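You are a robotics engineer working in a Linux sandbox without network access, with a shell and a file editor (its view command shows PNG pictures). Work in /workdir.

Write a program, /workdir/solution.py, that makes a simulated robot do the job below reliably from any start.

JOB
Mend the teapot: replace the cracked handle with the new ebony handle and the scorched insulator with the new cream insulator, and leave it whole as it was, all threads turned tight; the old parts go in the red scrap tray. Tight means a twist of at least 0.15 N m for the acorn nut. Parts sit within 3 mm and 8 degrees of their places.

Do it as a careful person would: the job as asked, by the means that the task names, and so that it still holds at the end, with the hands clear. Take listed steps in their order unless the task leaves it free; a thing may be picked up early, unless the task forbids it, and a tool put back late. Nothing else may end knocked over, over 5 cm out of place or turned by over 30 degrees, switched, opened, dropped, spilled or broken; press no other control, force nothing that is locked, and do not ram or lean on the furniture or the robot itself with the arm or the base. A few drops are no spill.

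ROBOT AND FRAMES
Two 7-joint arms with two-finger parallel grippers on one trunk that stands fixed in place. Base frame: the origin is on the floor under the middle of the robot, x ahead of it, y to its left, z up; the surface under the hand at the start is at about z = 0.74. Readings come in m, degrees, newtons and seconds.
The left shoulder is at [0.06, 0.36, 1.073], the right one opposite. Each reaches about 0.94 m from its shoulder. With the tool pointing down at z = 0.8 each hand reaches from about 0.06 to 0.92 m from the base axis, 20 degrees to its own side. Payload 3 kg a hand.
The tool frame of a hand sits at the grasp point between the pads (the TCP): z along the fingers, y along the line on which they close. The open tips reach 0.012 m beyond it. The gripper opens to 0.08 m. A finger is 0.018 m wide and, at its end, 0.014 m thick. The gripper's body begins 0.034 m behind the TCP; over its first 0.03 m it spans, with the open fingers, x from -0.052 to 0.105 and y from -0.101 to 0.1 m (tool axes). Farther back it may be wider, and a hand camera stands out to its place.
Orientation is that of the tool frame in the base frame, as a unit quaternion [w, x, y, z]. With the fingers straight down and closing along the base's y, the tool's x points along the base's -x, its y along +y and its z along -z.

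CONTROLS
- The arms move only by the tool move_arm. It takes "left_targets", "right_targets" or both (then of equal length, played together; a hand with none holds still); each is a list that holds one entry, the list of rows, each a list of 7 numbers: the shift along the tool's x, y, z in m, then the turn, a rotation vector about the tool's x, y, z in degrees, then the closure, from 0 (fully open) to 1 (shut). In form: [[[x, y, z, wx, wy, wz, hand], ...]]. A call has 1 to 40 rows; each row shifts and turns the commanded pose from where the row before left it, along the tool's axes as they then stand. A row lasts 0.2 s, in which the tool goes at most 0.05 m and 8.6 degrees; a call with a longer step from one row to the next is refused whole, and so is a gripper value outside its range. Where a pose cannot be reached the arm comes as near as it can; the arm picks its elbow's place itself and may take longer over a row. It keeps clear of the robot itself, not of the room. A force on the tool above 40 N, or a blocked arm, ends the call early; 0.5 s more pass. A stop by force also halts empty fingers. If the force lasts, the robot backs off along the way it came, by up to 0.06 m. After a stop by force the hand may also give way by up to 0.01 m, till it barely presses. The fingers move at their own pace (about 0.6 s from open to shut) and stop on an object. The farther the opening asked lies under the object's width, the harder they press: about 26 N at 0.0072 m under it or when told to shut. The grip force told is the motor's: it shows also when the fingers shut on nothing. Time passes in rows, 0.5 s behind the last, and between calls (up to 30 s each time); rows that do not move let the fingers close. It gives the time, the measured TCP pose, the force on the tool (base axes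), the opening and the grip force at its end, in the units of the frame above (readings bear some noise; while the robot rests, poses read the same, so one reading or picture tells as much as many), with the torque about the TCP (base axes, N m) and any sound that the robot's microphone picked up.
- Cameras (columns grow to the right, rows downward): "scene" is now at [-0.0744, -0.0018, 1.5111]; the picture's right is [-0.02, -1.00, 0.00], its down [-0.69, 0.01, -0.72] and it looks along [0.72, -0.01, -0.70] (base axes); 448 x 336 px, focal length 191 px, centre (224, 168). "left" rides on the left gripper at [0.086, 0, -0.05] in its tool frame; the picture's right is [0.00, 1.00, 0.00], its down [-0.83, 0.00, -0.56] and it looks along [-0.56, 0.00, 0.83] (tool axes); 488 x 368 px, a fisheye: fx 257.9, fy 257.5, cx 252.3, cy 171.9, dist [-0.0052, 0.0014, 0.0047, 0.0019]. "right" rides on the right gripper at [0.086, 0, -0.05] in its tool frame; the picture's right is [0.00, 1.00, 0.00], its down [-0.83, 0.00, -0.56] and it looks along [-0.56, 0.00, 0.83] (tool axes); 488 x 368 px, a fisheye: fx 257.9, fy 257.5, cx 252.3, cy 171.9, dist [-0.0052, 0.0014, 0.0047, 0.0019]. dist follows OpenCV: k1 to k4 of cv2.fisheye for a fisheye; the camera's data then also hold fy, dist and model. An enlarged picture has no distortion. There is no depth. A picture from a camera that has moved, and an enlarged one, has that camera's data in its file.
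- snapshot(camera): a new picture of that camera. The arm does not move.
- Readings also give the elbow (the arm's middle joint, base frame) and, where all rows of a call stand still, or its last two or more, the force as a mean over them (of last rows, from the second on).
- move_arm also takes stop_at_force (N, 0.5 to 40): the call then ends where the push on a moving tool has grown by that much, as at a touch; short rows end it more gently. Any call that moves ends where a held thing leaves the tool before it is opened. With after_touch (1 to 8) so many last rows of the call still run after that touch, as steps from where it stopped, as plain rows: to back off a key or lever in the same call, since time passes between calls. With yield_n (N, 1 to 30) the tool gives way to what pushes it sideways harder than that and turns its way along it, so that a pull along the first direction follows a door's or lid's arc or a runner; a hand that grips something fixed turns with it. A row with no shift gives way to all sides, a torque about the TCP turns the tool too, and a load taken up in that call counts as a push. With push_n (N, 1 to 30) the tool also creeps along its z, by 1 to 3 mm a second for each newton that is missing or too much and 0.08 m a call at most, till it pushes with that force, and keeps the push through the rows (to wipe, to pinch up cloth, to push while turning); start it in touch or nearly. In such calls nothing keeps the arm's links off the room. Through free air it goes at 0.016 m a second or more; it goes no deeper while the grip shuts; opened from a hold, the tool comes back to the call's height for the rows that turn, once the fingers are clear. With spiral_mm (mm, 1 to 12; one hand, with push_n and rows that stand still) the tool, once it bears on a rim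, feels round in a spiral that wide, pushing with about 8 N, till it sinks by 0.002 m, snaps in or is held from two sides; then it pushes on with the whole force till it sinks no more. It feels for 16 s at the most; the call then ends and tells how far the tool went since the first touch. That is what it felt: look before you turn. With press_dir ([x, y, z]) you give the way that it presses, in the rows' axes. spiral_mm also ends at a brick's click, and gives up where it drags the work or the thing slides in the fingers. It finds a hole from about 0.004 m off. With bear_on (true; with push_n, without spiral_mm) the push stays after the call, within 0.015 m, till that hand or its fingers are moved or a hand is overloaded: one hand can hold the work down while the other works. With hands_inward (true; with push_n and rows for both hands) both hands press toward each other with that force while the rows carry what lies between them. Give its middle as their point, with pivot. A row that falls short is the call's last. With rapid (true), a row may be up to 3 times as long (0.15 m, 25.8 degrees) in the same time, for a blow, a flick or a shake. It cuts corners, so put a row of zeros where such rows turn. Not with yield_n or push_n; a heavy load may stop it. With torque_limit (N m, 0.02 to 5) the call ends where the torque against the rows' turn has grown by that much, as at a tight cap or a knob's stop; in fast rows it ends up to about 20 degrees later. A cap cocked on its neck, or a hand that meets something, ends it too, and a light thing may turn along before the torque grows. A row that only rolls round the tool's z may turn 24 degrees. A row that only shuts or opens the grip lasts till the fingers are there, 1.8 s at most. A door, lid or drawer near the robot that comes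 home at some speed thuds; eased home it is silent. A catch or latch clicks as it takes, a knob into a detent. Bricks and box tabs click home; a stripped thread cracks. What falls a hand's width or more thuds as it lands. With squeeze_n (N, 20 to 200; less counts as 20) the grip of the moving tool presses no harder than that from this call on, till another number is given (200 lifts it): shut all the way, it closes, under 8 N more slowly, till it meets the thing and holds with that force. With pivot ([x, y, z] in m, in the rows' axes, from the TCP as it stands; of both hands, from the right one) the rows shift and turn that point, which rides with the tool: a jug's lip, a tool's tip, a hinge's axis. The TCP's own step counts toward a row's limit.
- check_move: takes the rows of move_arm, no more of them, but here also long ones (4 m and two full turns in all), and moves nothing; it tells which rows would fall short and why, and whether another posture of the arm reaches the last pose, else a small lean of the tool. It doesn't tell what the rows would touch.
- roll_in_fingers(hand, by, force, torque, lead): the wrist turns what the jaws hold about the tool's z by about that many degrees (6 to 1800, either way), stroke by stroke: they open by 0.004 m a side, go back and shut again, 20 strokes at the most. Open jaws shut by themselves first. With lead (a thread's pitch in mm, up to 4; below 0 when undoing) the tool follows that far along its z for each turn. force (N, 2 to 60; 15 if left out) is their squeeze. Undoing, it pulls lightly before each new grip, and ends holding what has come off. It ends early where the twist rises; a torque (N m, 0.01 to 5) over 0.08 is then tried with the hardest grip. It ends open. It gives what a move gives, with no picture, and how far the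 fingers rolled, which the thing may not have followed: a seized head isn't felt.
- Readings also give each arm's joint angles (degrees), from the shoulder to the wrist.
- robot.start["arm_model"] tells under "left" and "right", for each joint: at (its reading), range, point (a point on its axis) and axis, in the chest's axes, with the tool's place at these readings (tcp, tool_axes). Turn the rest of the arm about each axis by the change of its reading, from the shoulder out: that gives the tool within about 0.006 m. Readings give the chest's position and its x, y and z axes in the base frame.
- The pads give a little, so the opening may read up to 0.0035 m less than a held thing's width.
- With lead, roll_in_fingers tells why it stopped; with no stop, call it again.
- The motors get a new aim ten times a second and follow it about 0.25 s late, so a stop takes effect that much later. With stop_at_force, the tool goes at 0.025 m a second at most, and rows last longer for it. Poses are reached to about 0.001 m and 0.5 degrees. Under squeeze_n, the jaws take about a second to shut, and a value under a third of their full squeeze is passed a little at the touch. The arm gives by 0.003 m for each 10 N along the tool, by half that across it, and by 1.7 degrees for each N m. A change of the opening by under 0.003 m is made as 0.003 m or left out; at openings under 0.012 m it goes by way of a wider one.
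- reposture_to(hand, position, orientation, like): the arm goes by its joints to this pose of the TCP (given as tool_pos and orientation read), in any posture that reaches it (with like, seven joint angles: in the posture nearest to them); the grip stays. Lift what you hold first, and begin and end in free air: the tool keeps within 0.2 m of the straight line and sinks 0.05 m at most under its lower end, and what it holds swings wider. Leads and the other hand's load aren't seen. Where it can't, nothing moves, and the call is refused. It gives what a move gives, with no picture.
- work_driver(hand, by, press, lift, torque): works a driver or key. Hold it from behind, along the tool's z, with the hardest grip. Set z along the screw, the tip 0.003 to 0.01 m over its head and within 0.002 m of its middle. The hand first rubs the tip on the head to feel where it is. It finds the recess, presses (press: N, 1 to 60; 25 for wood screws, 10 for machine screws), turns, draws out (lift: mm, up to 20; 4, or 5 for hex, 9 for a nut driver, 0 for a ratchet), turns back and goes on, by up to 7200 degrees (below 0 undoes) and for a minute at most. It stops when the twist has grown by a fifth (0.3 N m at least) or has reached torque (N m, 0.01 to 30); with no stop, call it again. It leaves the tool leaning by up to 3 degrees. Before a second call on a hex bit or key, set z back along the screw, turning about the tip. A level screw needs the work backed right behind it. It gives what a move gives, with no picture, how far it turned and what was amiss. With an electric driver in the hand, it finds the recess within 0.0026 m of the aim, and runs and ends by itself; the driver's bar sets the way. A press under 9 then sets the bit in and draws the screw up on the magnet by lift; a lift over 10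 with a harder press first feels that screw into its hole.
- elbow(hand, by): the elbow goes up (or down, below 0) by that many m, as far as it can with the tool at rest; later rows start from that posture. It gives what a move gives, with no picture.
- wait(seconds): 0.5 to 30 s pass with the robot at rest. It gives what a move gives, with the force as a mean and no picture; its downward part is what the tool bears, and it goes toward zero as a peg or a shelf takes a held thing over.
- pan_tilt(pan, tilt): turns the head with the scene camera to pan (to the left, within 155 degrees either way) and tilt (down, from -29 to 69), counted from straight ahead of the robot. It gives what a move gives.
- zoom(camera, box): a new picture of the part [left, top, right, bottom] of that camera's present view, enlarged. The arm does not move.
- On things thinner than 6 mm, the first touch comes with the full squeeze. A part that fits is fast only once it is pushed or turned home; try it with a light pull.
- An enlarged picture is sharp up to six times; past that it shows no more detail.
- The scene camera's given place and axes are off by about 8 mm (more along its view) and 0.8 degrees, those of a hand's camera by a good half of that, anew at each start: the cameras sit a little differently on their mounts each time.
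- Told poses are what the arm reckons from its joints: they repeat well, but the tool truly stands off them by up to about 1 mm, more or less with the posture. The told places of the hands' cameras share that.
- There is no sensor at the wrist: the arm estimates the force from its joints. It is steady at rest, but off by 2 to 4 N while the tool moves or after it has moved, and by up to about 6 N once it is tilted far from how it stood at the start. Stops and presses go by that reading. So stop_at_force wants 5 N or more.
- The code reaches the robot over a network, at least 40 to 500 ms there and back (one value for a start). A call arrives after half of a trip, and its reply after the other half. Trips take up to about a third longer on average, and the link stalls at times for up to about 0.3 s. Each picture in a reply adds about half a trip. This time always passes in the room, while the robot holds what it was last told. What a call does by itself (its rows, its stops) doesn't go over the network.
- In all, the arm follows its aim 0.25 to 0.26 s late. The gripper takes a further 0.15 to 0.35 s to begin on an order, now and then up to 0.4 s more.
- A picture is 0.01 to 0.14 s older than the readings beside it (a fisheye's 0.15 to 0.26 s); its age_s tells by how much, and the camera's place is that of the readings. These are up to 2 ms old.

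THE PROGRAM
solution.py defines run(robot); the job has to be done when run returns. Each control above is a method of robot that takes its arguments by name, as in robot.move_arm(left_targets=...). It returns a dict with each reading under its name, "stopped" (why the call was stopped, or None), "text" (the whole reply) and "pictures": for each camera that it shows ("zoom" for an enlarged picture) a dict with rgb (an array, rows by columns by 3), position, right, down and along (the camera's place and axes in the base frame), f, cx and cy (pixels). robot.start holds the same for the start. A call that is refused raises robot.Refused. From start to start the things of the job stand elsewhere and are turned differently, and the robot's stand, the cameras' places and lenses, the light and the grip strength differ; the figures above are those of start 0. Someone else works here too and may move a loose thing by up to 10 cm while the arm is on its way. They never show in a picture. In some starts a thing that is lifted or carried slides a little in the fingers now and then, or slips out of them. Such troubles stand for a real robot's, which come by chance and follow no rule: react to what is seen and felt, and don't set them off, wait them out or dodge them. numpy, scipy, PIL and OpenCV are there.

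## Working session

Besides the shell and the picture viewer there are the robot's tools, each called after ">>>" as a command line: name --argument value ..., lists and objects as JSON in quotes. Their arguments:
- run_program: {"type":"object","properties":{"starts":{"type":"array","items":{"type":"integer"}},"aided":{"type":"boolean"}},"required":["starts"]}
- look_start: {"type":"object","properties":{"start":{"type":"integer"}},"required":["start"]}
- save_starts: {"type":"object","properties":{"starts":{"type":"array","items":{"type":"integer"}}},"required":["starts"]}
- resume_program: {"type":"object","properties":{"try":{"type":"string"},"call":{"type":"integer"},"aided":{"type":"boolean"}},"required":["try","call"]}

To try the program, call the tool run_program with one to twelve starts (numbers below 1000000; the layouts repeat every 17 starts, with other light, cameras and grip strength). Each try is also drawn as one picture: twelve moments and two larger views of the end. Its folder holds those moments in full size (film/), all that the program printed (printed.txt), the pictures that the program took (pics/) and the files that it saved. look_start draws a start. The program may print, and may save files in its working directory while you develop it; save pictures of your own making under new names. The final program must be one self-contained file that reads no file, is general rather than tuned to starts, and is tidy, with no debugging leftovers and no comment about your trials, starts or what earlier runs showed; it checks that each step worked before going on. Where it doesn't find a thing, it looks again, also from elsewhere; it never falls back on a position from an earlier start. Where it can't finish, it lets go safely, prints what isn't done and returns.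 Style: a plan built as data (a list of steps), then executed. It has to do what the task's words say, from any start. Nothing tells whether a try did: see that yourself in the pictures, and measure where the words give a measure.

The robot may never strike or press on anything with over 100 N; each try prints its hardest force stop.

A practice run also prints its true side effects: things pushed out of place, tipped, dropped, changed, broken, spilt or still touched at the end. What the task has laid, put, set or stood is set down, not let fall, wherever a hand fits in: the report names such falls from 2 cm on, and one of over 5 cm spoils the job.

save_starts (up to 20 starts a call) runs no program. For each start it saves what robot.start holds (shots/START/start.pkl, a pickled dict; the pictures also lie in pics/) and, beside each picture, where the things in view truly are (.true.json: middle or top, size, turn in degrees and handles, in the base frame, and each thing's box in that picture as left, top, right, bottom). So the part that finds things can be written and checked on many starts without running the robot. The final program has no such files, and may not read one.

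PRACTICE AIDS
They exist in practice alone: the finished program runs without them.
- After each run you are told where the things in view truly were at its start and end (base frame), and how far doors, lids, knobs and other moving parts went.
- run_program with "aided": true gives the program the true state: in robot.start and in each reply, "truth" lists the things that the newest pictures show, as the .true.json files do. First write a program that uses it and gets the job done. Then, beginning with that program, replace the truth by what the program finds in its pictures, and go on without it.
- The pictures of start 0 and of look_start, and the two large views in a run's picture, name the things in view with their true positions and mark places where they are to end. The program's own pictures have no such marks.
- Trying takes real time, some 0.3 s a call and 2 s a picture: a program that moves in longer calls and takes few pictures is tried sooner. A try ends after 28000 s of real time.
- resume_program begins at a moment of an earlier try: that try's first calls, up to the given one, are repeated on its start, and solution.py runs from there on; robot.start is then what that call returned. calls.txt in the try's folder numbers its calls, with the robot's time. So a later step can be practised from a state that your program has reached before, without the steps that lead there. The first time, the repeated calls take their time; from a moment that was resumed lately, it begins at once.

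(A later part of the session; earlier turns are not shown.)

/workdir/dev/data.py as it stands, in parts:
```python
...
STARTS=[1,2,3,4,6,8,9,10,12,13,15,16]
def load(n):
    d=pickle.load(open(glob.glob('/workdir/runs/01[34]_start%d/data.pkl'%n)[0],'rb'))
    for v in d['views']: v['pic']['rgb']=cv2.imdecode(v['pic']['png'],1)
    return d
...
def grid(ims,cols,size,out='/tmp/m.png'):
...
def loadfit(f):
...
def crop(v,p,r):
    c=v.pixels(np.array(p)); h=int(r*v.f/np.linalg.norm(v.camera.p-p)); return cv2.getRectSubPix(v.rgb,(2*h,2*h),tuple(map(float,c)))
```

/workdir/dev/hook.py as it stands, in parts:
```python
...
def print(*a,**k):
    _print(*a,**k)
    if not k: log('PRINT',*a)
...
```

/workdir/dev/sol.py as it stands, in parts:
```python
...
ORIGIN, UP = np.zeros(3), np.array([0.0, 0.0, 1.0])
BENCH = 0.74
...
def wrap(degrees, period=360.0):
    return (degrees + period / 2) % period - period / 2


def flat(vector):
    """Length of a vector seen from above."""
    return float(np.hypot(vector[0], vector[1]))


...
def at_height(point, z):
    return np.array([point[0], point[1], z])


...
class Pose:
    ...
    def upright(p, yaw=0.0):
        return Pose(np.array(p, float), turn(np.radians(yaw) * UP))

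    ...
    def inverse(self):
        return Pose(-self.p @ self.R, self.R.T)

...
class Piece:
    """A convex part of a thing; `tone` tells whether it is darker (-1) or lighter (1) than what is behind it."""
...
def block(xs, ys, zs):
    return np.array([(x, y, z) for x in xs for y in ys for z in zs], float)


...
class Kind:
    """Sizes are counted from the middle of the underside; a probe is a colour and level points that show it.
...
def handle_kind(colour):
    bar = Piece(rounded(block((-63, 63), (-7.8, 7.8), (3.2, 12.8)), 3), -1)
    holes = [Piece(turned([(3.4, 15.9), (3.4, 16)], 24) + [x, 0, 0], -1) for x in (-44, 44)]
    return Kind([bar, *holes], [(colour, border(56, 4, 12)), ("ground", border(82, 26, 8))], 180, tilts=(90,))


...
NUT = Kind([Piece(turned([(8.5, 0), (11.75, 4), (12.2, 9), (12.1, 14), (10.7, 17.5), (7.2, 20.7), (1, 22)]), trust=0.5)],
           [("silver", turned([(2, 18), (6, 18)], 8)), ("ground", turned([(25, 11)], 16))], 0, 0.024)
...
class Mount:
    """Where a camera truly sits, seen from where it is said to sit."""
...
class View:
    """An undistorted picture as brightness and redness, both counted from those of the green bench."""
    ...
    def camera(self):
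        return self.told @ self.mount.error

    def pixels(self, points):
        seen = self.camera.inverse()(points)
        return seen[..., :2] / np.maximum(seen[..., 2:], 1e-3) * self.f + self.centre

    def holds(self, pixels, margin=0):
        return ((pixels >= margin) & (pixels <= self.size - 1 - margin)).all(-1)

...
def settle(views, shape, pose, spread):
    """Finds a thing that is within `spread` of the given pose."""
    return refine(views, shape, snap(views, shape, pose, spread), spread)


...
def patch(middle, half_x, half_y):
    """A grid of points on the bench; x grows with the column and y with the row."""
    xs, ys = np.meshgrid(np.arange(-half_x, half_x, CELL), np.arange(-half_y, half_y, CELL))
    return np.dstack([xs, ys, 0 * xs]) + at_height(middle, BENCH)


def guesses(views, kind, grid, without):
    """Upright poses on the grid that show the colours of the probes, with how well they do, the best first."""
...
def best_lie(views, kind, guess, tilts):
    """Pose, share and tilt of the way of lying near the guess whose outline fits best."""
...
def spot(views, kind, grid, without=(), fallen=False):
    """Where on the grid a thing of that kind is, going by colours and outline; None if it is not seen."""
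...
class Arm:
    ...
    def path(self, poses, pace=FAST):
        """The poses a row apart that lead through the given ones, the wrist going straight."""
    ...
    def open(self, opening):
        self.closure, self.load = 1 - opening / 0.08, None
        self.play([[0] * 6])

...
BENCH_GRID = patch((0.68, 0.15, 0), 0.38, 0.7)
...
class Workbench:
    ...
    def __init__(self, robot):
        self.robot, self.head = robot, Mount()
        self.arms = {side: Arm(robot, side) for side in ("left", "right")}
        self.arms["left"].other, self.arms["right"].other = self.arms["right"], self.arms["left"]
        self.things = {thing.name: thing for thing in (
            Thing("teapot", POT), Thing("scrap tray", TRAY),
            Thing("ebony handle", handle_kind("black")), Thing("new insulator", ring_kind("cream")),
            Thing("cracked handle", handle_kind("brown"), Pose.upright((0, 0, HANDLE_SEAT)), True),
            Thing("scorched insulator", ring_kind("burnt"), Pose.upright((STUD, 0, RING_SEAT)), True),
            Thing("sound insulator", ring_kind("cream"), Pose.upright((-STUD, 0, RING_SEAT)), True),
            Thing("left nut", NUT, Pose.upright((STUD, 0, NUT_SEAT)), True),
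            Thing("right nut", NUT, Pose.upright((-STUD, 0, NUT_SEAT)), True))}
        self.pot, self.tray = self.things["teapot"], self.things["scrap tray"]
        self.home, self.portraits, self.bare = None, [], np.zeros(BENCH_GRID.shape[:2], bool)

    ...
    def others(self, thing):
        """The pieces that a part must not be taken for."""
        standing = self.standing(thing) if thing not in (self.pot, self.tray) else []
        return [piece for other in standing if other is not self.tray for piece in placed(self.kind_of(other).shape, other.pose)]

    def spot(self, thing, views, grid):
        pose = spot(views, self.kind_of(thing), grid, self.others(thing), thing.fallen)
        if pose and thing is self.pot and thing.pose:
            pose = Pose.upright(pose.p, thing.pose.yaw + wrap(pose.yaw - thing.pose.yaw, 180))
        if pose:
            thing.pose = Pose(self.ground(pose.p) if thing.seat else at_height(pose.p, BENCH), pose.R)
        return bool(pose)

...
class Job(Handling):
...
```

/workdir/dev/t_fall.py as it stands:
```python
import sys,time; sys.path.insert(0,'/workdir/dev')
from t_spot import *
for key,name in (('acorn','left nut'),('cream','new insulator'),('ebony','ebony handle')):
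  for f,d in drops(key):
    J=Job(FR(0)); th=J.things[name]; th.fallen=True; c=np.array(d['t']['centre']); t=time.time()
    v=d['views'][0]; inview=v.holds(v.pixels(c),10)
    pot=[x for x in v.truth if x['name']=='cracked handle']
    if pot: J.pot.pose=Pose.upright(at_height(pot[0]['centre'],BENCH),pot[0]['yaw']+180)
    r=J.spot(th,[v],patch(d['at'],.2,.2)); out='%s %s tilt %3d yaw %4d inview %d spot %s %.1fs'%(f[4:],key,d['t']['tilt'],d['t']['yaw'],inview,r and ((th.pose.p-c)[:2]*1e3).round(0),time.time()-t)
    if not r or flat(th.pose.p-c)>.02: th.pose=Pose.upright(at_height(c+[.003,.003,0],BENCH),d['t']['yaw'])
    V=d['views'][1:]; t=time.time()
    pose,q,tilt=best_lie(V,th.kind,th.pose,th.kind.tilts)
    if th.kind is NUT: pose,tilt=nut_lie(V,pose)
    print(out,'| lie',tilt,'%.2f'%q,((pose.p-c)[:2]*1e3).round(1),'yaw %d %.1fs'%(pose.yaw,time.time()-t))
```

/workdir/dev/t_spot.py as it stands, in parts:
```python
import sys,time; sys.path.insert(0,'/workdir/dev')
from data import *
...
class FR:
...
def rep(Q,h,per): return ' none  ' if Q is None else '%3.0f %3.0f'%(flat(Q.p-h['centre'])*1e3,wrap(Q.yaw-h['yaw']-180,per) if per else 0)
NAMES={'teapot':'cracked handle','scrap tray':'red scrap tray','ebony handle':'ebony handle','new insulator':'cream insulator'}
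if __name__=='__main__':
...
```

```bash
cd /workdir && cat > /tmp/t.py <<'EOF'
import sys,time; sys.path.insert(0,'/workdir/dev')
from t_spot import *
ims=[]
for f,name in (('020_start7/drop02','left nut'),('020_start8/drop02','left nut'),('020_start10/drop09','new insulator'),('020_start10/drop10','new insulator'),('020_start7/drop03','new insulator'),('020_start10/drop06','left nut')):
    d=loadfit('runs/'+f+'.pkl'); J=Job(FR(0)); th=J.things[name]; th.fallen=True; c=np.array(d['t']['centre']); v=d['views'][0]
    pot=[x for x in v.truth if x['name']=='cracked handle']; print(f,[x['name'] for x in v.truth])
    if pot: J.pot.pose=Pose.upright(at_height(pot[0]['centre'],BENCH),pot[0]['yaw']+180)
    im=v.rgb.copy(); cv2.circle(im,tuple(v.pixels(c).astype(int)),22,(0,255,255),1)
    for s,g in guesses([v],th.kind,patch(d['at'],.2,.2),J.others(th)):
        try: p,q,t=best_lie([v],th.kind,g,th.kind.tilts)
        except Trouble: continue
        x=v.pixels(p.p+.01*UP).astype(int); cv2.circle(im,tuple(x),16,(255,0,255),1); cv2.putText(im,'%.2f %.2f'%(s,q),tuple(x+[-30,-20]),0,.4,(255,255,0))
    ims.append(im)
grid(ims,3,450)
EOF
python3 /tmp/t.py
```

```text
020_start7/drop02 ['silver teapot', 'cream insulator', 'cream insulator', 'ebony handle', 'acorn nut', 'acorn nut', 'cracked handle', 'scorched insulator', 'pot scrap', 'drip pan', 'candle cup']
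020_start8/drop02 ['silver teapot', 'cream insulator', 'ebony handle', 'acorn nut', 'acorn nut', 'cracked handle', 'pot scrap', 'drip pan']
020_start10/drop09 ['silver teapot', 'cream insulator', 'cream insulator', 'ebony handle', 'acorn nut', 'acorn nut', 'cracked handle', 'scorched insulator', 'pot scrap']
020_start10/drop10 ['silver teapot', 'cream insulator', 'cream insulator', 'ebony handle', 'acorn nut', 'acorn nut', 'cracked handle', 'scorched insulator', 'pot scrap']
020_start7/drop03 ['silver teapot', 'cream insulator', 'cream insulator', 'ebony handle', 'acorn nut', 'acorn nut', 'cracked handle', 'scorched insulator', 'pot scrap', 'drip pan', 'candle cup']
020_start10/drop06 ['silver teapot', 'cream insulator', 'cream insulator', 'ebony handle', 'acorn nut', 'acorn nut', 'cracked handle', 'scorched insulator', 'pot scrap']
```

View /tmp/m.png

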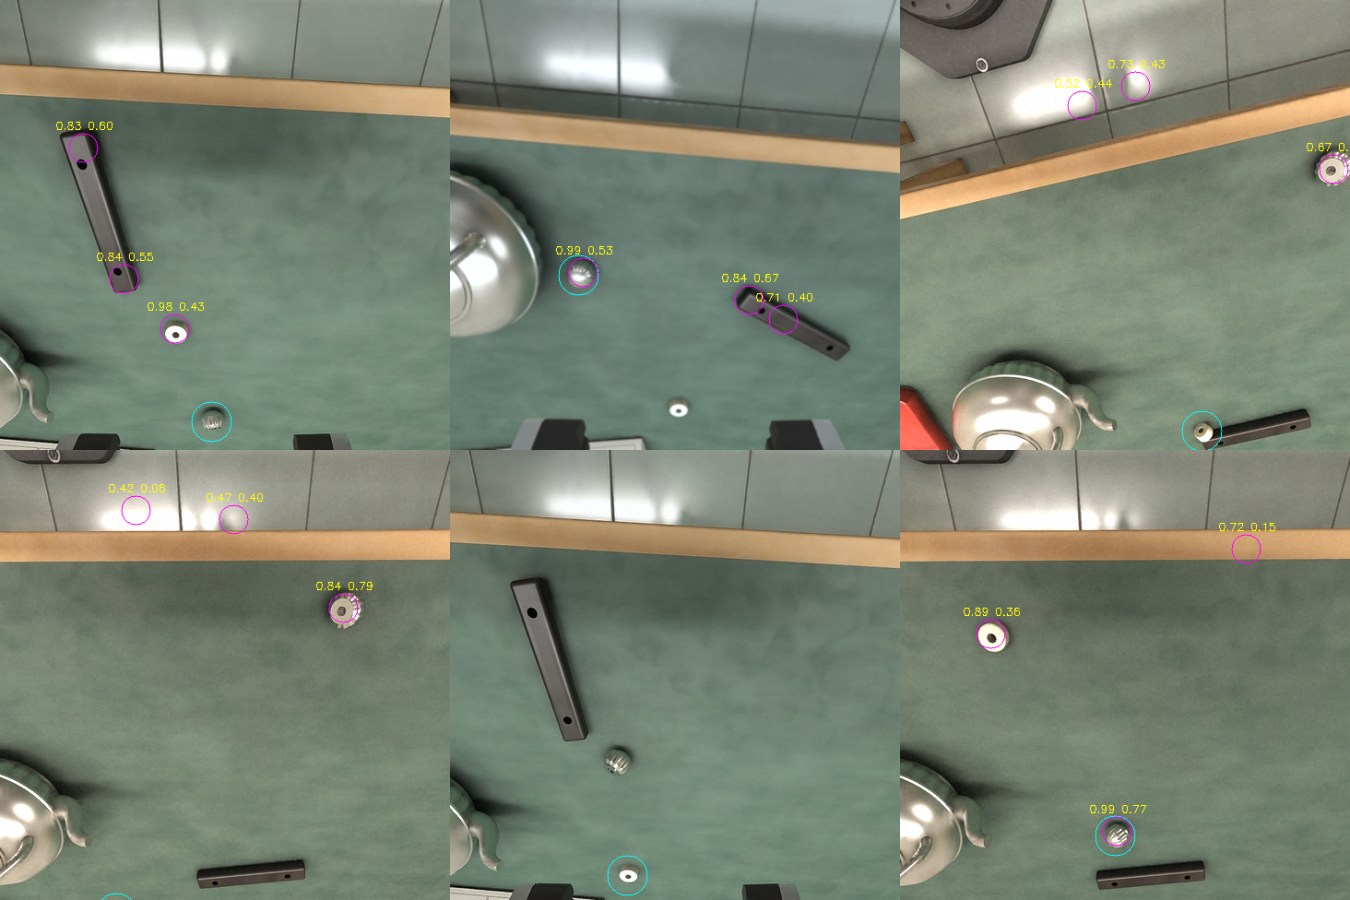

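```bash
cd /workdir && cat > /tmp/t.py <<'EOF'
import sys,time; sys.path.insert(0,'/workdir/dev')
from t_spot import *
ims=[]
for n in STARTS:
    d=load(n); T=d['truth']; J=Job(FR(n))
    for name,tn in NAMES.items(): J.things[name].pose=Pose.upright(at_height(T[tn]['centre'],BENCH),T[tn]['yaw']+180)
    if n==1: print(list(T), set(x['tag'] for x in d['views']))
    for x in d['views']:
        if not x['tag'].endswith('far'): continue
        v=View(x['pic'],Mount(doubt=.003)); v.rgb=x['pic']['rgb']; cam=v.camera; mid=cam.p+cam.R[:,2]*(BENCH-cam.p[2])/cam.R[2,2]
        for name in ('left nut','sound insulator','scorched insulator','cracked handle'):
            th=J.things[name]; P=spot([v],th.kind,patch(mid,.2,.2),J.others(th),True)
            if P:
                im=cv2.resize(crop(v,P.p+.01*UP,.05),(160,160)); cv2.putText(im,'%d %s'%(n,name[:8]),(2,12),0,.45,(255,255,0)); ims.append(im)
print(len(ims)); grid(ims[:48],8,160)
EOF
python3 /tmp/t.py
```

```text
['silver teapot', 'cream insulator', 'cream insulator2', 'ebony handle', 'acorn nut', 'cracked handle', 'scorched insulator', 'red scrap tray', 'drip pan', 'candle cup', 'teapot leaflet', 'gilt nozzle', 'red candle'] {'ring', 'scene', 'pot', 'barfar', 'trayfar', 'potfar', 'bar', 'ringfar', 'tile'}
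48
```

View /tmp/m.png

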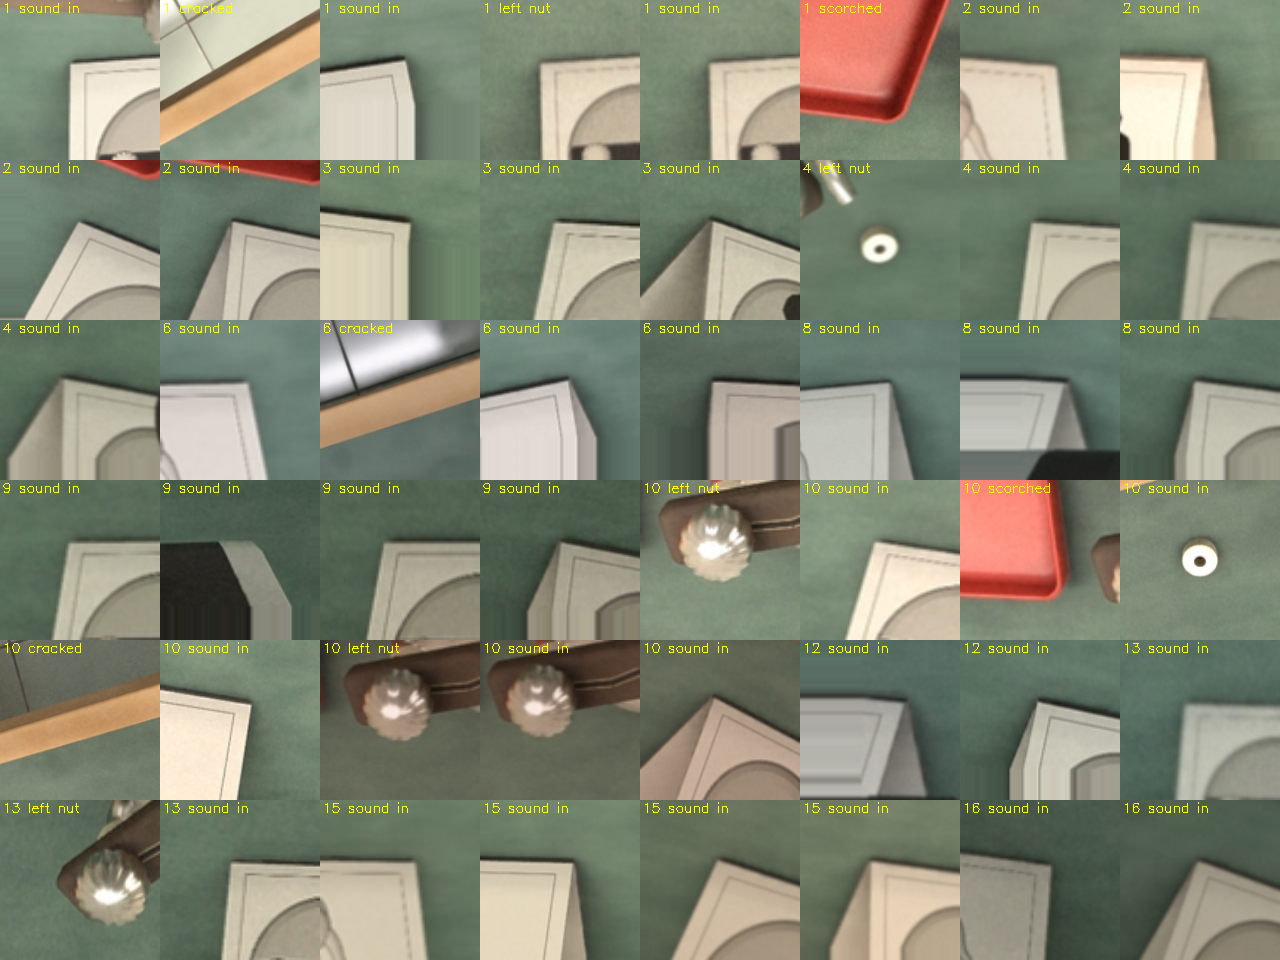

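```bash
cd /workdir && python3 - <<'EOF'
import json,glob,numpy as np
for n in range(17):
    T={}
    for f in sorted(glob.glob('shots/%d/pics/*.true.json'%n))+sorted(glob.glob('shots/%d/*.true.json'%n)):
        d=json.load(open(f)); d=d if isinstance(d,list) else d.get('things',d)
        for t in d:
            k=t['name']
            c=t.get('centre') or t.get('top')
            if k=='cream insulator' and c[2]>.8: continue
            T[k]=t
    if n==0:
        for k,t in T.items(): print(k,{a:b for a,b in t.items() if a in('centre','top','size','yaw')})
    def s(k):
        t=T.get(k)
        if not t: return '%-17s'%'-'
        c=t.get('centre') or t.get('top'); return '%4d,%4d y%-5d '%(c[0]*1e3,c[1]*1e3,t['yaw'])
    print('%2d'%n,*[k[:4]+' '+s(k) for k in('cracked handle','teapot leaflet','red scrap tray','ebony handle','cream insulator','drip pan')])
EOF
```

```text
silver teapot {'centre': [0.669, 0.107, 0.822], 'size': [0.187, 0.136, 0.164], 'yaw': -142.0}
cream insulator {'centre': [0.845, 0.268, 0.745], 'size': [0.022, 0.02, 0.011], 'yaw': 77.0}
ebony handle {'centre': [0.802, 0.366, 0.748], 'size': [0.132, 0.022, 0.016], 'yaw': 82.0}
acorn nut {'centre': [0.615, 0.064, 0.906], 'size': [0.025, 0.024, 0.022], 'yaw': -142.0}
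cracked handle {'centre': [0.649, 0.091, 0.887], 'size': [0.132, 0.022, 0.016], 'yaw': -142.0}
scorched insulator {'centre': [0.684, 0.118, 0.873], 'size': [0.022, 0.02, 0.011], 'yaw': -142.0}
pot scrap {'top': [0.75, -0.14, 0.744], 'size': [0.184, 0.114], 'yaw': -93.0}
red scrap tray {'centre': [0.75, -0.14, 0.752], 'size': [0.19, 0.12, 0.024], 'yaw': -93.0}
 0 crac  649,  91 y-142   teap -                 red   750,-140 y-93    ebon  802, 366 y82     crea  845, 268 y77     drip -                
 1 crac  724, -81 y-95    teap -                 red   700,-290 y-93    ebon  615, 273 y34     crea  517, 112 y123    drip -                
 2 crac  705,  69 y-101   teap -                 red   750,-240 y-93    ebon  726, 339 y100    crea  790, -59 y-45    drip -                
 3 crac  522, 220 y-115   teap -                 red   650,-140 y-93    ebon  560, 417 y163    crea  678, 219 y-81    drip -                
 4 crac  711, -11 y-143   teap -                 red  -                 ebon  727, 354 y108    crea  883,  93 y171    drip -                
 5 crac  708,  90 y-113   teap -                 red   650,-140 y-93    ebon  494, 363 y-150   crea  560, 162 y17     drip -                
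 6 crac  668, -56 y-31    teap -                 red   650,-290 y-93    ebon  664, 186 y1      crea  520, 225 y-100   drip -                
 7 crac  617, 120 y-99    teap -                 red   600,-140 y-93    ebon  453, 275 y10     crea  565, 326 y73     drip -                
 8 crac  641, 224 y-114   teap -                 red  -                 ebon  615, 523 y-116   crea  746, 417 y-7     drip -                
 9 crac  608,  65 y-50    teap -                 red   650,-190 y-93    ebon  581, 299 y8      crea  442, 134 y-105   drip -                
10 crac  583, 124 y-80    teap -                 red   600, -90 y-93    ebon  687, 388 y91     crea  419, 256 y172    drip -                
11 crac  600,  25 y-140   teap -                 red   700,-240 y-93    ebon  771, 219 y87     crea  702, 304 y-20    drip -                
12 crac  619, 106 y-81    teap -                 red   600,-140 y-93    ebon  594, 470 y-93    crea  438, 393 y-10    drip -                
13 crac  512,  46 y-54    teap -                 red   600,-240 y-93    ebon  449, 303 y7      crea  645,  93 y41     drip -                
14 crac  627, 151 y-87    teap -                 red   600,-140 y-93    ebon  640, 308 y177    crea  463, 368 y50     drip -                
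15 crac  692, 130 y-121   teap -                 red  -                 ebon  854, 374 y177    crea  810, -28 y-143   drip -                
16 crac  697, 229 y-45    teap -                 red   700,-140 y-93    ebon  915, 439 y33     crea  585,  17 y-91    drip -                
```

```bash
cd /workdir && cat > /tmp/t.py <<'EOF'
import sys,time; sys.path.insert(0,'/workdir/dev')
from t_spot import *
ims=[]
for n in STARTS:
    d=load(n); T=d['truth']
    if n==1:
        for k in('teapot leaflet','drip pan','candle cup','gilt nozzle','red candle'): print(k,T[k]['centre'],T[k]['size'],T[k]['yaw'])
    def s(k):
        t=T.get(k)
        if not t: return '%-10s'%'-'
        c=t.get('centre') or t.get('top'); return '%4d,%4d '%(c[0]*1e3,c[1]*1e3)
    print('%2d'%n,*[k[:8]+' '+s(k) for k in('cracked handle','red scrap tray','ebony handle','cream insulator','teapot leaflet','drip pan','gilt nozzle','red candle')],[k for k in T if k not in('silver teapot', 'cream insulator', 'cream insulator2', 'ebony handle', 'acorn nut', 'acorn nut2','cracked handle', 'scorched insulator', 'red scrap tray', 'drip pan', 'candle cup', 'teapot leaflet', 'gilt nozzle', 'red candle')])
    if n in(1,9,10,13): ims.append([x for x in d['views'] if x['tag']=='scene'][0]['pic']['rgb'][90:290,70:370])
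grid(ims,2,560)
EOF
python3 /tmp/t.py
```

```text
teapot leaflet [0.951, 0.115, 0.873] [0.42, 0.193, 0.265] -86.0
drip pan [0.535, 0.66, 0.745] [0.053, 0.053, 0.01] -90.0
candle cup [0.625, 0.655, 0.758] [0.034, 0.034, 0.036] -90.0
gilt nozzle [0.71, 0.655, 0.751] [0.04, 0.04, 0.022] -90.0
red candle [0.795, 0.6, 0.785] [0.02, 0.02, 0.078] -90.0
 1 cracked   724, -81  red scra  700,-290  ebony ha  615, 273  cream in  517, 112  teapot l  951, 115  drip pan  535, 660  gilt noz  710, 655  red cand  795, 600  []
 2 cracked   705,  69  red scra  750,-240  ebony ha  726, 339  cream in  790, -59  teapot l  980,  10  drip pan  585, 710  gilt noz  760, 705  red cand  845, 705  []
 3 cracked   522, 220  red scra  650,-140  ebony ha  560, 417  cream in  678, 219  teapot l  868, 224  drip pan  485, 720  gilt noz  660, 730  red cand -          []
 4 cracked   711, -11  red scra  800,-240  ebony ha  727, 354  cream in  883,  93  teapot l 1102, 102  drip pan  635, 620  gilt noz  810, 705  red cand  895, 650  []
 6 cracked   668, -56  red scra  650,-290  ebony ha  664, 186  cream in  520, 225  teapot l  969, -63  drip pan  485, 660  gilt noz  660, 655  red cand  745, 600  []
 8 cracked   641, 224  red scra  700, -90  ebony ha  615, 523  cream in  746, 417  teapot l  945, 187  drip pan  535, 770  gilt noz  710, 855  red cand  795, 800  []
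 9 cracked   608,  65  red scra  650,-190  ebony ha  581, 299  cream in  442, 134  teapot l  933,  86  drip pan  485, 760  gilt noz  660, 680  red cand  745, 700  []
10 cracked   583, 124  red scra  600, -90  ebony ha  687, 388  cream in  419, 256  teapot l  874, 139  drip pan  435, 770  gilt noz  610, 780  red cand  695, 800  []
12 cracked   619, 106  red scra  600,-140  ebony ha  594, 470  cream in  438, 393  teapot l  901, 102  drip pan  435, 720  gilt noz  610, 730  red cand  695, 805  []
13 cracked   512,  46  red scra  600,-240  ebony ha  449, 303  cream in  645,  93  teapot l  856, 177  drip pan  435, 710  gilt noz  610, 705  red cand  695, 650  []
15 cracked   692, 130  red scra  800,-240  ebony ha  854, 374  cream in  810, -28  teapot l 1067,  73  drip pan  635, 620  gilt noz  810, 705  red cand  895, 705  []
16 cracked   697, 229  red scra  700,-140  ebony ha  915, 439  cream in  585,  17  teapot l  975,  22  drip pan  535, 720  gilt noz  710, 805  red cand  795, 805  []
```

View /tmp/m.png

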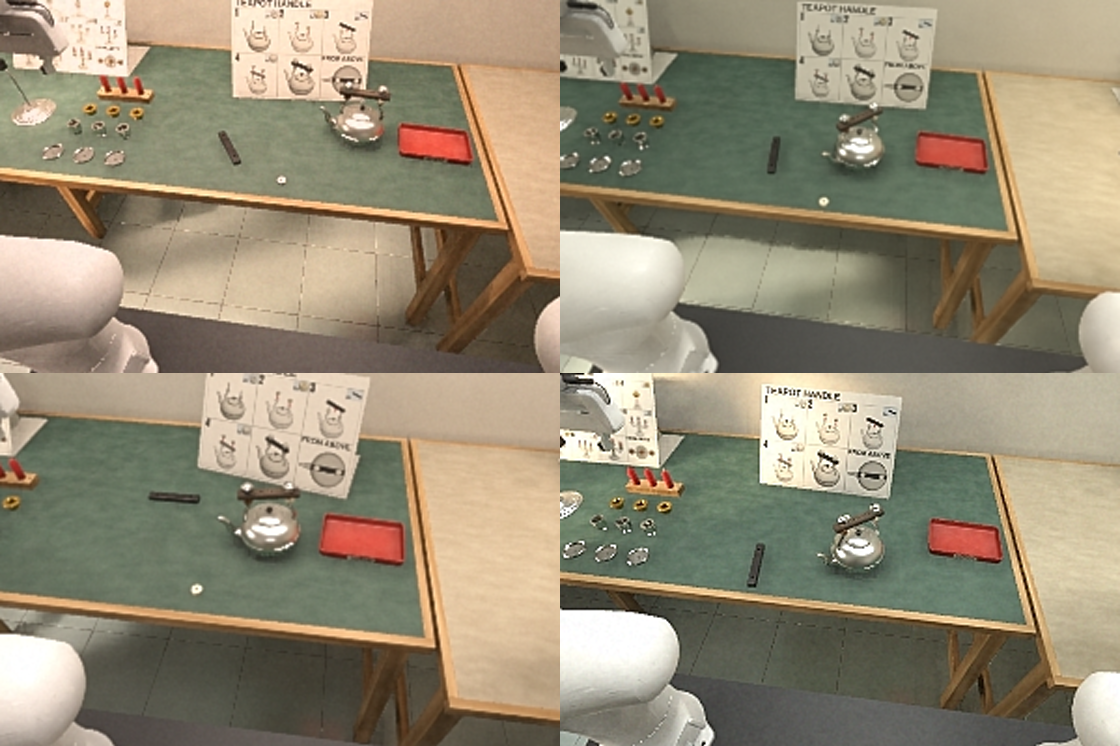

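```bash
cd /workdir
cat > /tmp/t.py <<'EOF'
import sys,time; sys.path.insert(0,'/workdir/dev')
from t_spot import *
for n in STARTS:
    d=load(n); T=d['truth']; t=T['teapot leaflet']; m=Mount(); V=[View(x['pic'],m) for x in d['views'] if x['tag']=='tile']
    P0=Pose.upright(at_height(t['centre'],BENCH),t['yaw']+90)@Pose(np.array([-.0965,0,0])); out='%2d %s yaw %d'%(n,t['size'],t['yaw']+90)
    for top in (96,130,150,185):
        K=Kind([Piece(np.vstack([block((0,193),(-210,210),[0]),block([top],(-210,210),[265])]))],[("cream",block((12,24),np.linspace(-195,195,9),[10])),("bench",np.vstack([block([-20],np.linspace(-200,200,9),[0]),block((0,10,20),(-235,235),[0])]))],360)
        t0=time.time(); g=guesses(V,K,BENCH_GRID,[]); P=spot(V,K,BENCH_GRID)
        v=min(V,key=lambda v: np.abs(v.pixels(P0.p)/v.size-.5).max())
        out+=' | %.2f %.2f %s'%(g[0][0] if g else 0,settle([v],K.shape,P0,[.02,.02,.01,0,0,.05])[1],P and '%3d %3d'%(flat(P.p-P0.p)*1e3,wrap(P.yaw-P0.yaw)))
    print(out,'%.1f'%(time.time()-t0))
EOF
python3 /tmp/t.py
```

```text
 1 [0.42, 0.193, 0.265] yaw 4 | 0.72 0.94   9   0 | 0.72 0.94   9   0 | 0.72 0.95   7   0 | 0.72 0.95  19   0 1.6
 2 [0.42, 0.193, 0.265] yaw -6 | 0.69 0.80   7   0 | 0.69 0.83  10   0 | 0.69 0.83   8   0 | 0.69 0.82   7   0 1.6
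 3 [0.42, 0.193, 0.265] yaw -4 | 0.90 0.76  12  -1 | 0.90 0.86  10  -1 | 0.90 0.90   9  -1 | 0.90 0.92  22   0 1.6
 4 [0.42, 0.193, 0.265] yaw -6 | 0.87 0.98  30   1 | 0.87 0.99  31   1 | 0.87 0.98  30   1 | 0.87 0.99  29   1 1.6
 6 [0.42, 0.193, 0.265] yaw 2 | 0.77 0.90  25   1 | 0.77 0.94  23   1 | 0.77 0.94  24   1 | 0.77 0.94  24   1 1.6
 8 [0.42, 0.193, 0.265] yaw 11 | 0.72 0.93   6   0 | 0.72 0.95   7   0 | 0.72 0.94   9   0 | 0.72 0.95  12   0 1.6
 9 [0.42, 0.193, 0.265] yaw 1 | 0.87 0.95   9   0 | 0.87 0.99   6   0 | 0.87 0.99   3   0 | 0.87 0.98   1   0 1.6
10 [0.42, 0.193, 0.265] yaw -11 | 0.73 0.65   4   0 | 0.73 0.78  15   0 | 0.73 0.80  15   0 | 0.73 0.82  15   0 1.6
12 [0.42, 0.193, 0.265] yaw 3 | 0.71 0.92  25   0 | 0.71 0.69  20   0 | 0.71 0.56  32   0 | 0.71 0.56  28   0 1.6
13 [0.42, 0.193, 0.265] yaw -3 | 0.90 0.88  13   0 | 0.90 0.98  10   0 | 0.90 0.86  23   0 | 0.90 0.86  20   0 1.6
15 [0.42, 0.193, 0.265] yaw -2 | 0.90 1.00  10   0 | 0.90 1.00  17   0 | 0.90 1.00  17   0 | 0.90 1.00  18   0 1.6
16 [0.42, 0.193, 0.265] yaw -10 | 0.84 0.95  64   0 | 0.84 0.93  64   0 | 0.84 0.92  64   0 | 0.84 0.86  67   0 1.6
```

```bash
cd /workdir && cat > /tmp/t.py <<'EOF'
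import sys,time; sys.path.insert(0,'/workdir/dev')
from t_spot import *
R={}
for n in STARTS:
    d=load(n); T=d['truth']; t=T['teapot leaflet']; m=Mount(); V=[View(x['pic'],m) for x in d['views'] if x['tag'] in('potfar','trayfar')]
    P0=Pose.upright(at_height(t['centre'],BENCH),t['yaw']+90)@Pose(np.array([-.0965,0,0]))
    for top in (60,96,130,150,170,185):
      for v in V:
        S=[Piece(np.vstack([block((0,193),(-210,210),[0]),block([top],(-210,210),[265])]))]
        if v.camera.inverse()(P0(S[0].points))[:,2].min()<.01: continue
        try: R.setdefault(top,[]).append(settle([v],S,P0,[.01,.01,.01,0,0,.02])[1])
        except Trouble: pass
print({k:(len(v),round(np.mean(v),2)) for k,v in R.items()})
for n in range(0,17,3):
    s=pickle.load(open('shots/%d/start.pkl'%n,'rb'))
for n in STARTS:
    d=load(n); t=d['truth']['teapot leaflet']; v=View([x for x in d['views'] if x['tag']=='scene'][0]['pic'],Mount()); P0=Pose.upright(at_height(t['centre'],BENCH),t['yaw']+90)@Pose(np.array([-.0965,0,0]))
    print(n,['%.2f'%settle([v],[Piece(np.vstack([block((0,3),(-210,210),[0]),block([top],(-210,210),[265])]))],P0,[.02,.02,.01,0,0,.02])[1] for top in (60,96,130,150,170,185)])
EOF
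python3 /tmp/t.py
```

```text
{60: (36, np.float64(0.77)), 96: (36, np.float64(0.82)), 130: (36, np.float64(0.92)), 150: (36, np.float64(0.92)), 170: (36, np.float64(0.92)), 185: (36, np.float64(0.9))}
1 ['0.67', '0.82', '0.94', '0.82', '0.73', '0.64']
2 ['0.74', '0.70', '0.86', '0.74', '0.81', '0.71']
3 ['0.60', '0.82', '0.95', '0.94', '0.79', '0.70']
4 ['0.74', '0.80', '0.94', '0.82', '0.68', '0.63']
6 ['0.63', '0.79', '0.85', '0.82', '0.77', '0.65']
8 ['0.62', '0.81', '0.92', '0.88', '0.75', '0.63']
9 ['0.65', '0.81', '0.90', '0.90', '0.89', '0.67']
10 ['0.71', '0.77', '0.76', '0.77', '0.80', '0.66']
12 ['0.60', '0.82', '0.83', '0.86', '0.88', '0.78']
13 ['0.72', '0.83', '0.90', '0.98', '0.73', '0.67']
15 ['0.68', '0.84', '0.86', '0.90', '0.82', '0.65']
16 ['0.69', '0.87', '0.76', '0.92', '0.81', '0.67']
```

```bash
cd /workdir && grep -E "=====|FIT|SPOT" runs/019_start1/log.txt | sed -e 's/  */ /g' | cut -c1-100
```

```text
 0 0 ===== 0 look over the bench
 7 8 SPOT teapot [2, 3, 4] [731.8 -97.7 740. ] yaw 84.0
 7 8 SPOT scrap tray [2, 3, 4] [ 695.2 -303.7 740. ] yaw 86.5
 7 8 SPOT ebony handle [2, 3, 4] [629. 260.9 740. ] yaw 33.5
 7 8 SPOT new insulator [2, 3, 4] [524.8 98.7 740. ] yaw 0.0
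 7 8 ===== 1 gauge the left camera
 10 18 SPOT teapot [5] [722.8 -79.7 740. ] yaw 85.0
 16 28 FIT calibrate [5, 6, 7, 8] [724.2 -80.7 740. ] yaw 84.9 q0.83
 16 28 ===== 2 gauge the right camera
 20 40 SPOT teapot [9] [717.2 -83.1 740. ] yaw 84.4
 26 50 FIT calibrate [9, 10, 11, 12] [723.8 -80.8 740. ] yaw 84.4 q0.81
 26 50 ===== 3 examine the teapot and find the spare parts
 26 50 ===== 4 stand the teapot where both hands can work
 31 62 FIT sight_pot [13, 14] [723.6 -80.8 739.8] yaw 84.3 q0.79
 39 76 ===== 5 take off the left nut
 45 90 FIT sight_pot [15, 16] [670. -39.9 739.8] yaw 90.4 q0.79
 95 191 FIT lift_off [17] [670.7 -40.1 740.4] yaw 90.7 q0.71
 97 193 FIT lift_off [18] [670.9 -40.2 740.4] yaw 90.7 q0.72
103 207 ===== 6 take off the right nut
109 220 FIT sight_pot [19, 20] [671.1 -39.3 739.7] yaw 90.2 q0.80
156 314 FIT lift_off [21] [670. -38.5 740. ] yaw 91.0 q0.77
158 316 FIT lift_off [22] [670. -38.2 739.9] yaw 90.9 q0.76
164 333 ===== 7 lay the cracked handle in the tray
169 342 FIT sight_pot [23, 24] [670. -38.6 739.7] yaw 90.8 q0.76
175 349 FIT lift_off [25] [669.7 -39.5 740.2] yaw 91.2 q0.83
177 351 FIT lift_off [26] [669.9 -39.3 740.1] yaw 91.0 q0.80
181 358 SPOT scrap tray [27] [ 700.5 -290.3 740. ] yaw 86.8
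186 370 ===== 8 lay the scorched insulator in the tray
191 381 FIT sight_pot [28, 29] [670.1 -39. 739.7] yaw 90.7 q0.70
197 388 FIT lift_off [30] [669.4 -39.3 740.2] yaw 91.0 q0.70
199 390 FIT lift_off [31] [669.2 -39.1 740.1] yaw 91.0 q0.76
203 396 SPOT scrap tray [32] [ 700.2 -289.9 740. ] yaw 86.8
208 408 ===== 9 fit the new insulator
212 415 SPOT new insulator [33] [517.4 112.4 740. ] yaw 0.0
215 422 FIT pick [34] [517.2 112.1 740. ] yaw -28.4 q0.81
224 436 FIT sight_pot [35, 36] [670.1 -38.7 739.7] yaw 91.5 q0.67
225 436 FIT check_load [37] [669.9 5.3 935. ] yaw -38.9 q0.85
231 448 ===== 10 fit the ebony handle
234 451 SPOT ebony handle [38] [615.4 273.3 740. ] yaw 34.5
237 458 FIT pick [39] [614.7 273.3 740. ] yaw 34.4 q0.98
246 471 FIT sight_pot [40, 41] [670.3 -38.6 740. ] yaw 91.3 q0.67
247 471 FIT check_load [42] [670. -38.9 935.4] yaw -38.0 q0.94
253 482 ===== 11 turn the left nut on tight
256 486 SPOT left nut [43] False
262 491 SPOT left nut [45, 46, 47] [754.7 203. 740. ] yaw 0.0
265 498 SPOT left nut [48] False
269 506 SPOT left nut [49] False
273 516 SPOT left nut [50] [737.8 219.5 740. ] yaw 0.0
276 522 FIT pick [51] [740.5 220.5 740. ] yaw -11.7 q0.51
285 536 FIT sight_pot [52, 53] [670.9 -39.6 740.2] yaw 91.8 q0.79
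286 536 FIT check_load [54] [670.4 5.5 935.7] yaw -38.1 q0.79
425 738 ===== 12 turn the right nut on tight
429 749 SPOT right nut [55] [ 558.1 -241.8 740. ] yaw 0.0
432 755 FIT pick [56] [ 560.5 -239.2 740. ] yaw 13.4 q0.53
441 768 FIT sight_pot [57, 58] [671.8 -43.7 739.3] yaw 91.8 q0.72
442 768 FIT check_load [59] [672.8 -82.7 935.8] yaw 41.5 q0.62
525 908 ===== 13 stand the teapot back in its place
530 916 FIT sight_pot [60, 61] [672.9 -44.6 738.8] yaw 91.9 q0.66
538 932 ===== 14 clear the hands
```

```bash
cd /workdir && cat > /tmp/t.py <<'EOF'
import sys,time; sys.path.insert(0,'/workdir/dev')
from t_spot import *
for f in sorted(glob.glob('runs/0*/spot*.pkl')):
    w=pickle.load(open(f,'rb'))['who']
    if 'nut' not in w and w!='scrap tray': continue
    d=loadfit(f)
    if len(d['views'])>1: continue
    v=d['views'][0]; key,K=('acorn',NUT) if 'nut' in w else ('cracked',handle_kind('brown'))
    T=[t for t in v.truth if key in t['name'] and t['centre'][2]<.8 and v.holds(v.pixels(np.array(t['centre'])),10)]
    for t in T:
        c=np.array(t['centre']); g=[(s,p) for s,p in guesses([v],K,patch(c,.2,.2),[]) if flat(p.p-c)<.02]
        if not g: print(f[5:-4],key,'no guess'); continue
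        p,q,tilt=best_lie([v],K,g[0][1],K.tilts); print(f[5:-4],key,t['tilt'],'score %.2f share %.2f'%(g[0][0],q),((p.p-c)[:2]*1e3).round(1),tilt)
EOF
python3 /tmp/t.py
```

```text
017_start0/spot032 cracked 0 score 0.96 share 0.99 [2.4 0.8] 0
017_start0/spot043 acorn 0 score 0.99 share 0.67 [-1.9  1.7] 0
017_start0/spot048 acorn 0 score 1.00 share 0.79 [-2.9 -1.8] 0
017_start13/spot037 cracked 0 score 0.94 share 1.00 [ 2. -0.] 0
017_start13/spot048 acorn 0 score 0.99 share 0.64 [-2.  2.] 0
017_start13/spot053 acorn 0 score 1.00 share 0.64 [-3.1 -1.3] 0
017_start7/spot032 cracked 0 score 0.88 share 1.00 [1.8 0.9] 0
017_start7/spot043 acorn 0 score 0.99 share 0.76 [-2.5 -0.3] 0
017_start7/spot048 acorn 0 score 0.99 share 0.85 [-1.5 -2. ] 0
019_start1/spot032 cracked 0 score 0.80 share 0.99 [1.7 1. ] 0
019_start1/spot043 acorn 0 score 0.97 share 0.64 [-2.3  1.6] 0
019_start1/spot048 acorn 0 score 0.98 share 0.47 [-2.4  1.1] 0
019_start1/spot050 acorn 0 score 0.97 share 0.62 [-2.4 -0.3] 0
019_start1/spot055 acorn 0 score 0.99 share 0.76 [-2.7 -2.7] 0
019_start10/spot032 cracked 0 score 0.95 share 1.00 [1.1 0.7] 0
019_start10/spot043 acorn 0 score 0.98 share 0.58 [-2.6  1.7] 0
019_start10/spot048 acorn 0 score 0.98 share 0.67 [-2.  -2.4] 0
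019_start10/spot053 acorn 0 score 0.99 share 0.67 [-1.9 -2.5] 0
019_start16/spot032 cracked 0 score 0.97 share 0.95 [2.  0.7] 0
019_start2/spot032 cracked 0 score 0.93 share 0.99 [ 0.9 -0.6] 0
019_start3/spot032 cracked 0 score 0.93 share 1.00 [ 2.4 -0.4] 0
019_start4/spot032 cracked 0 score 0.96 share 0.97 [ 1.2 -0.5] 0
019_start5/spot032 cracked 0 score 0.95 share 0.95 [1.1 0.5] 0
019_start6/spot032 cracked 0 score 0.87 share 1.00 [2.3 0.1] 0
019_start8/spot062 cracked 0 score 0.94 share 1.00 [1.1 1. ] 0
019_start8/spot073 acorn 0 score 0.99 share 0.61 [-2.2 -1.7] 0
019_start8/spot078 acorn 0 score 1.00 share 0.61 [-2.9 -2.9] 0
019_start9/spot032 cracked 0 score 0.95 share 1.00 [0.9 1.4] 0
```

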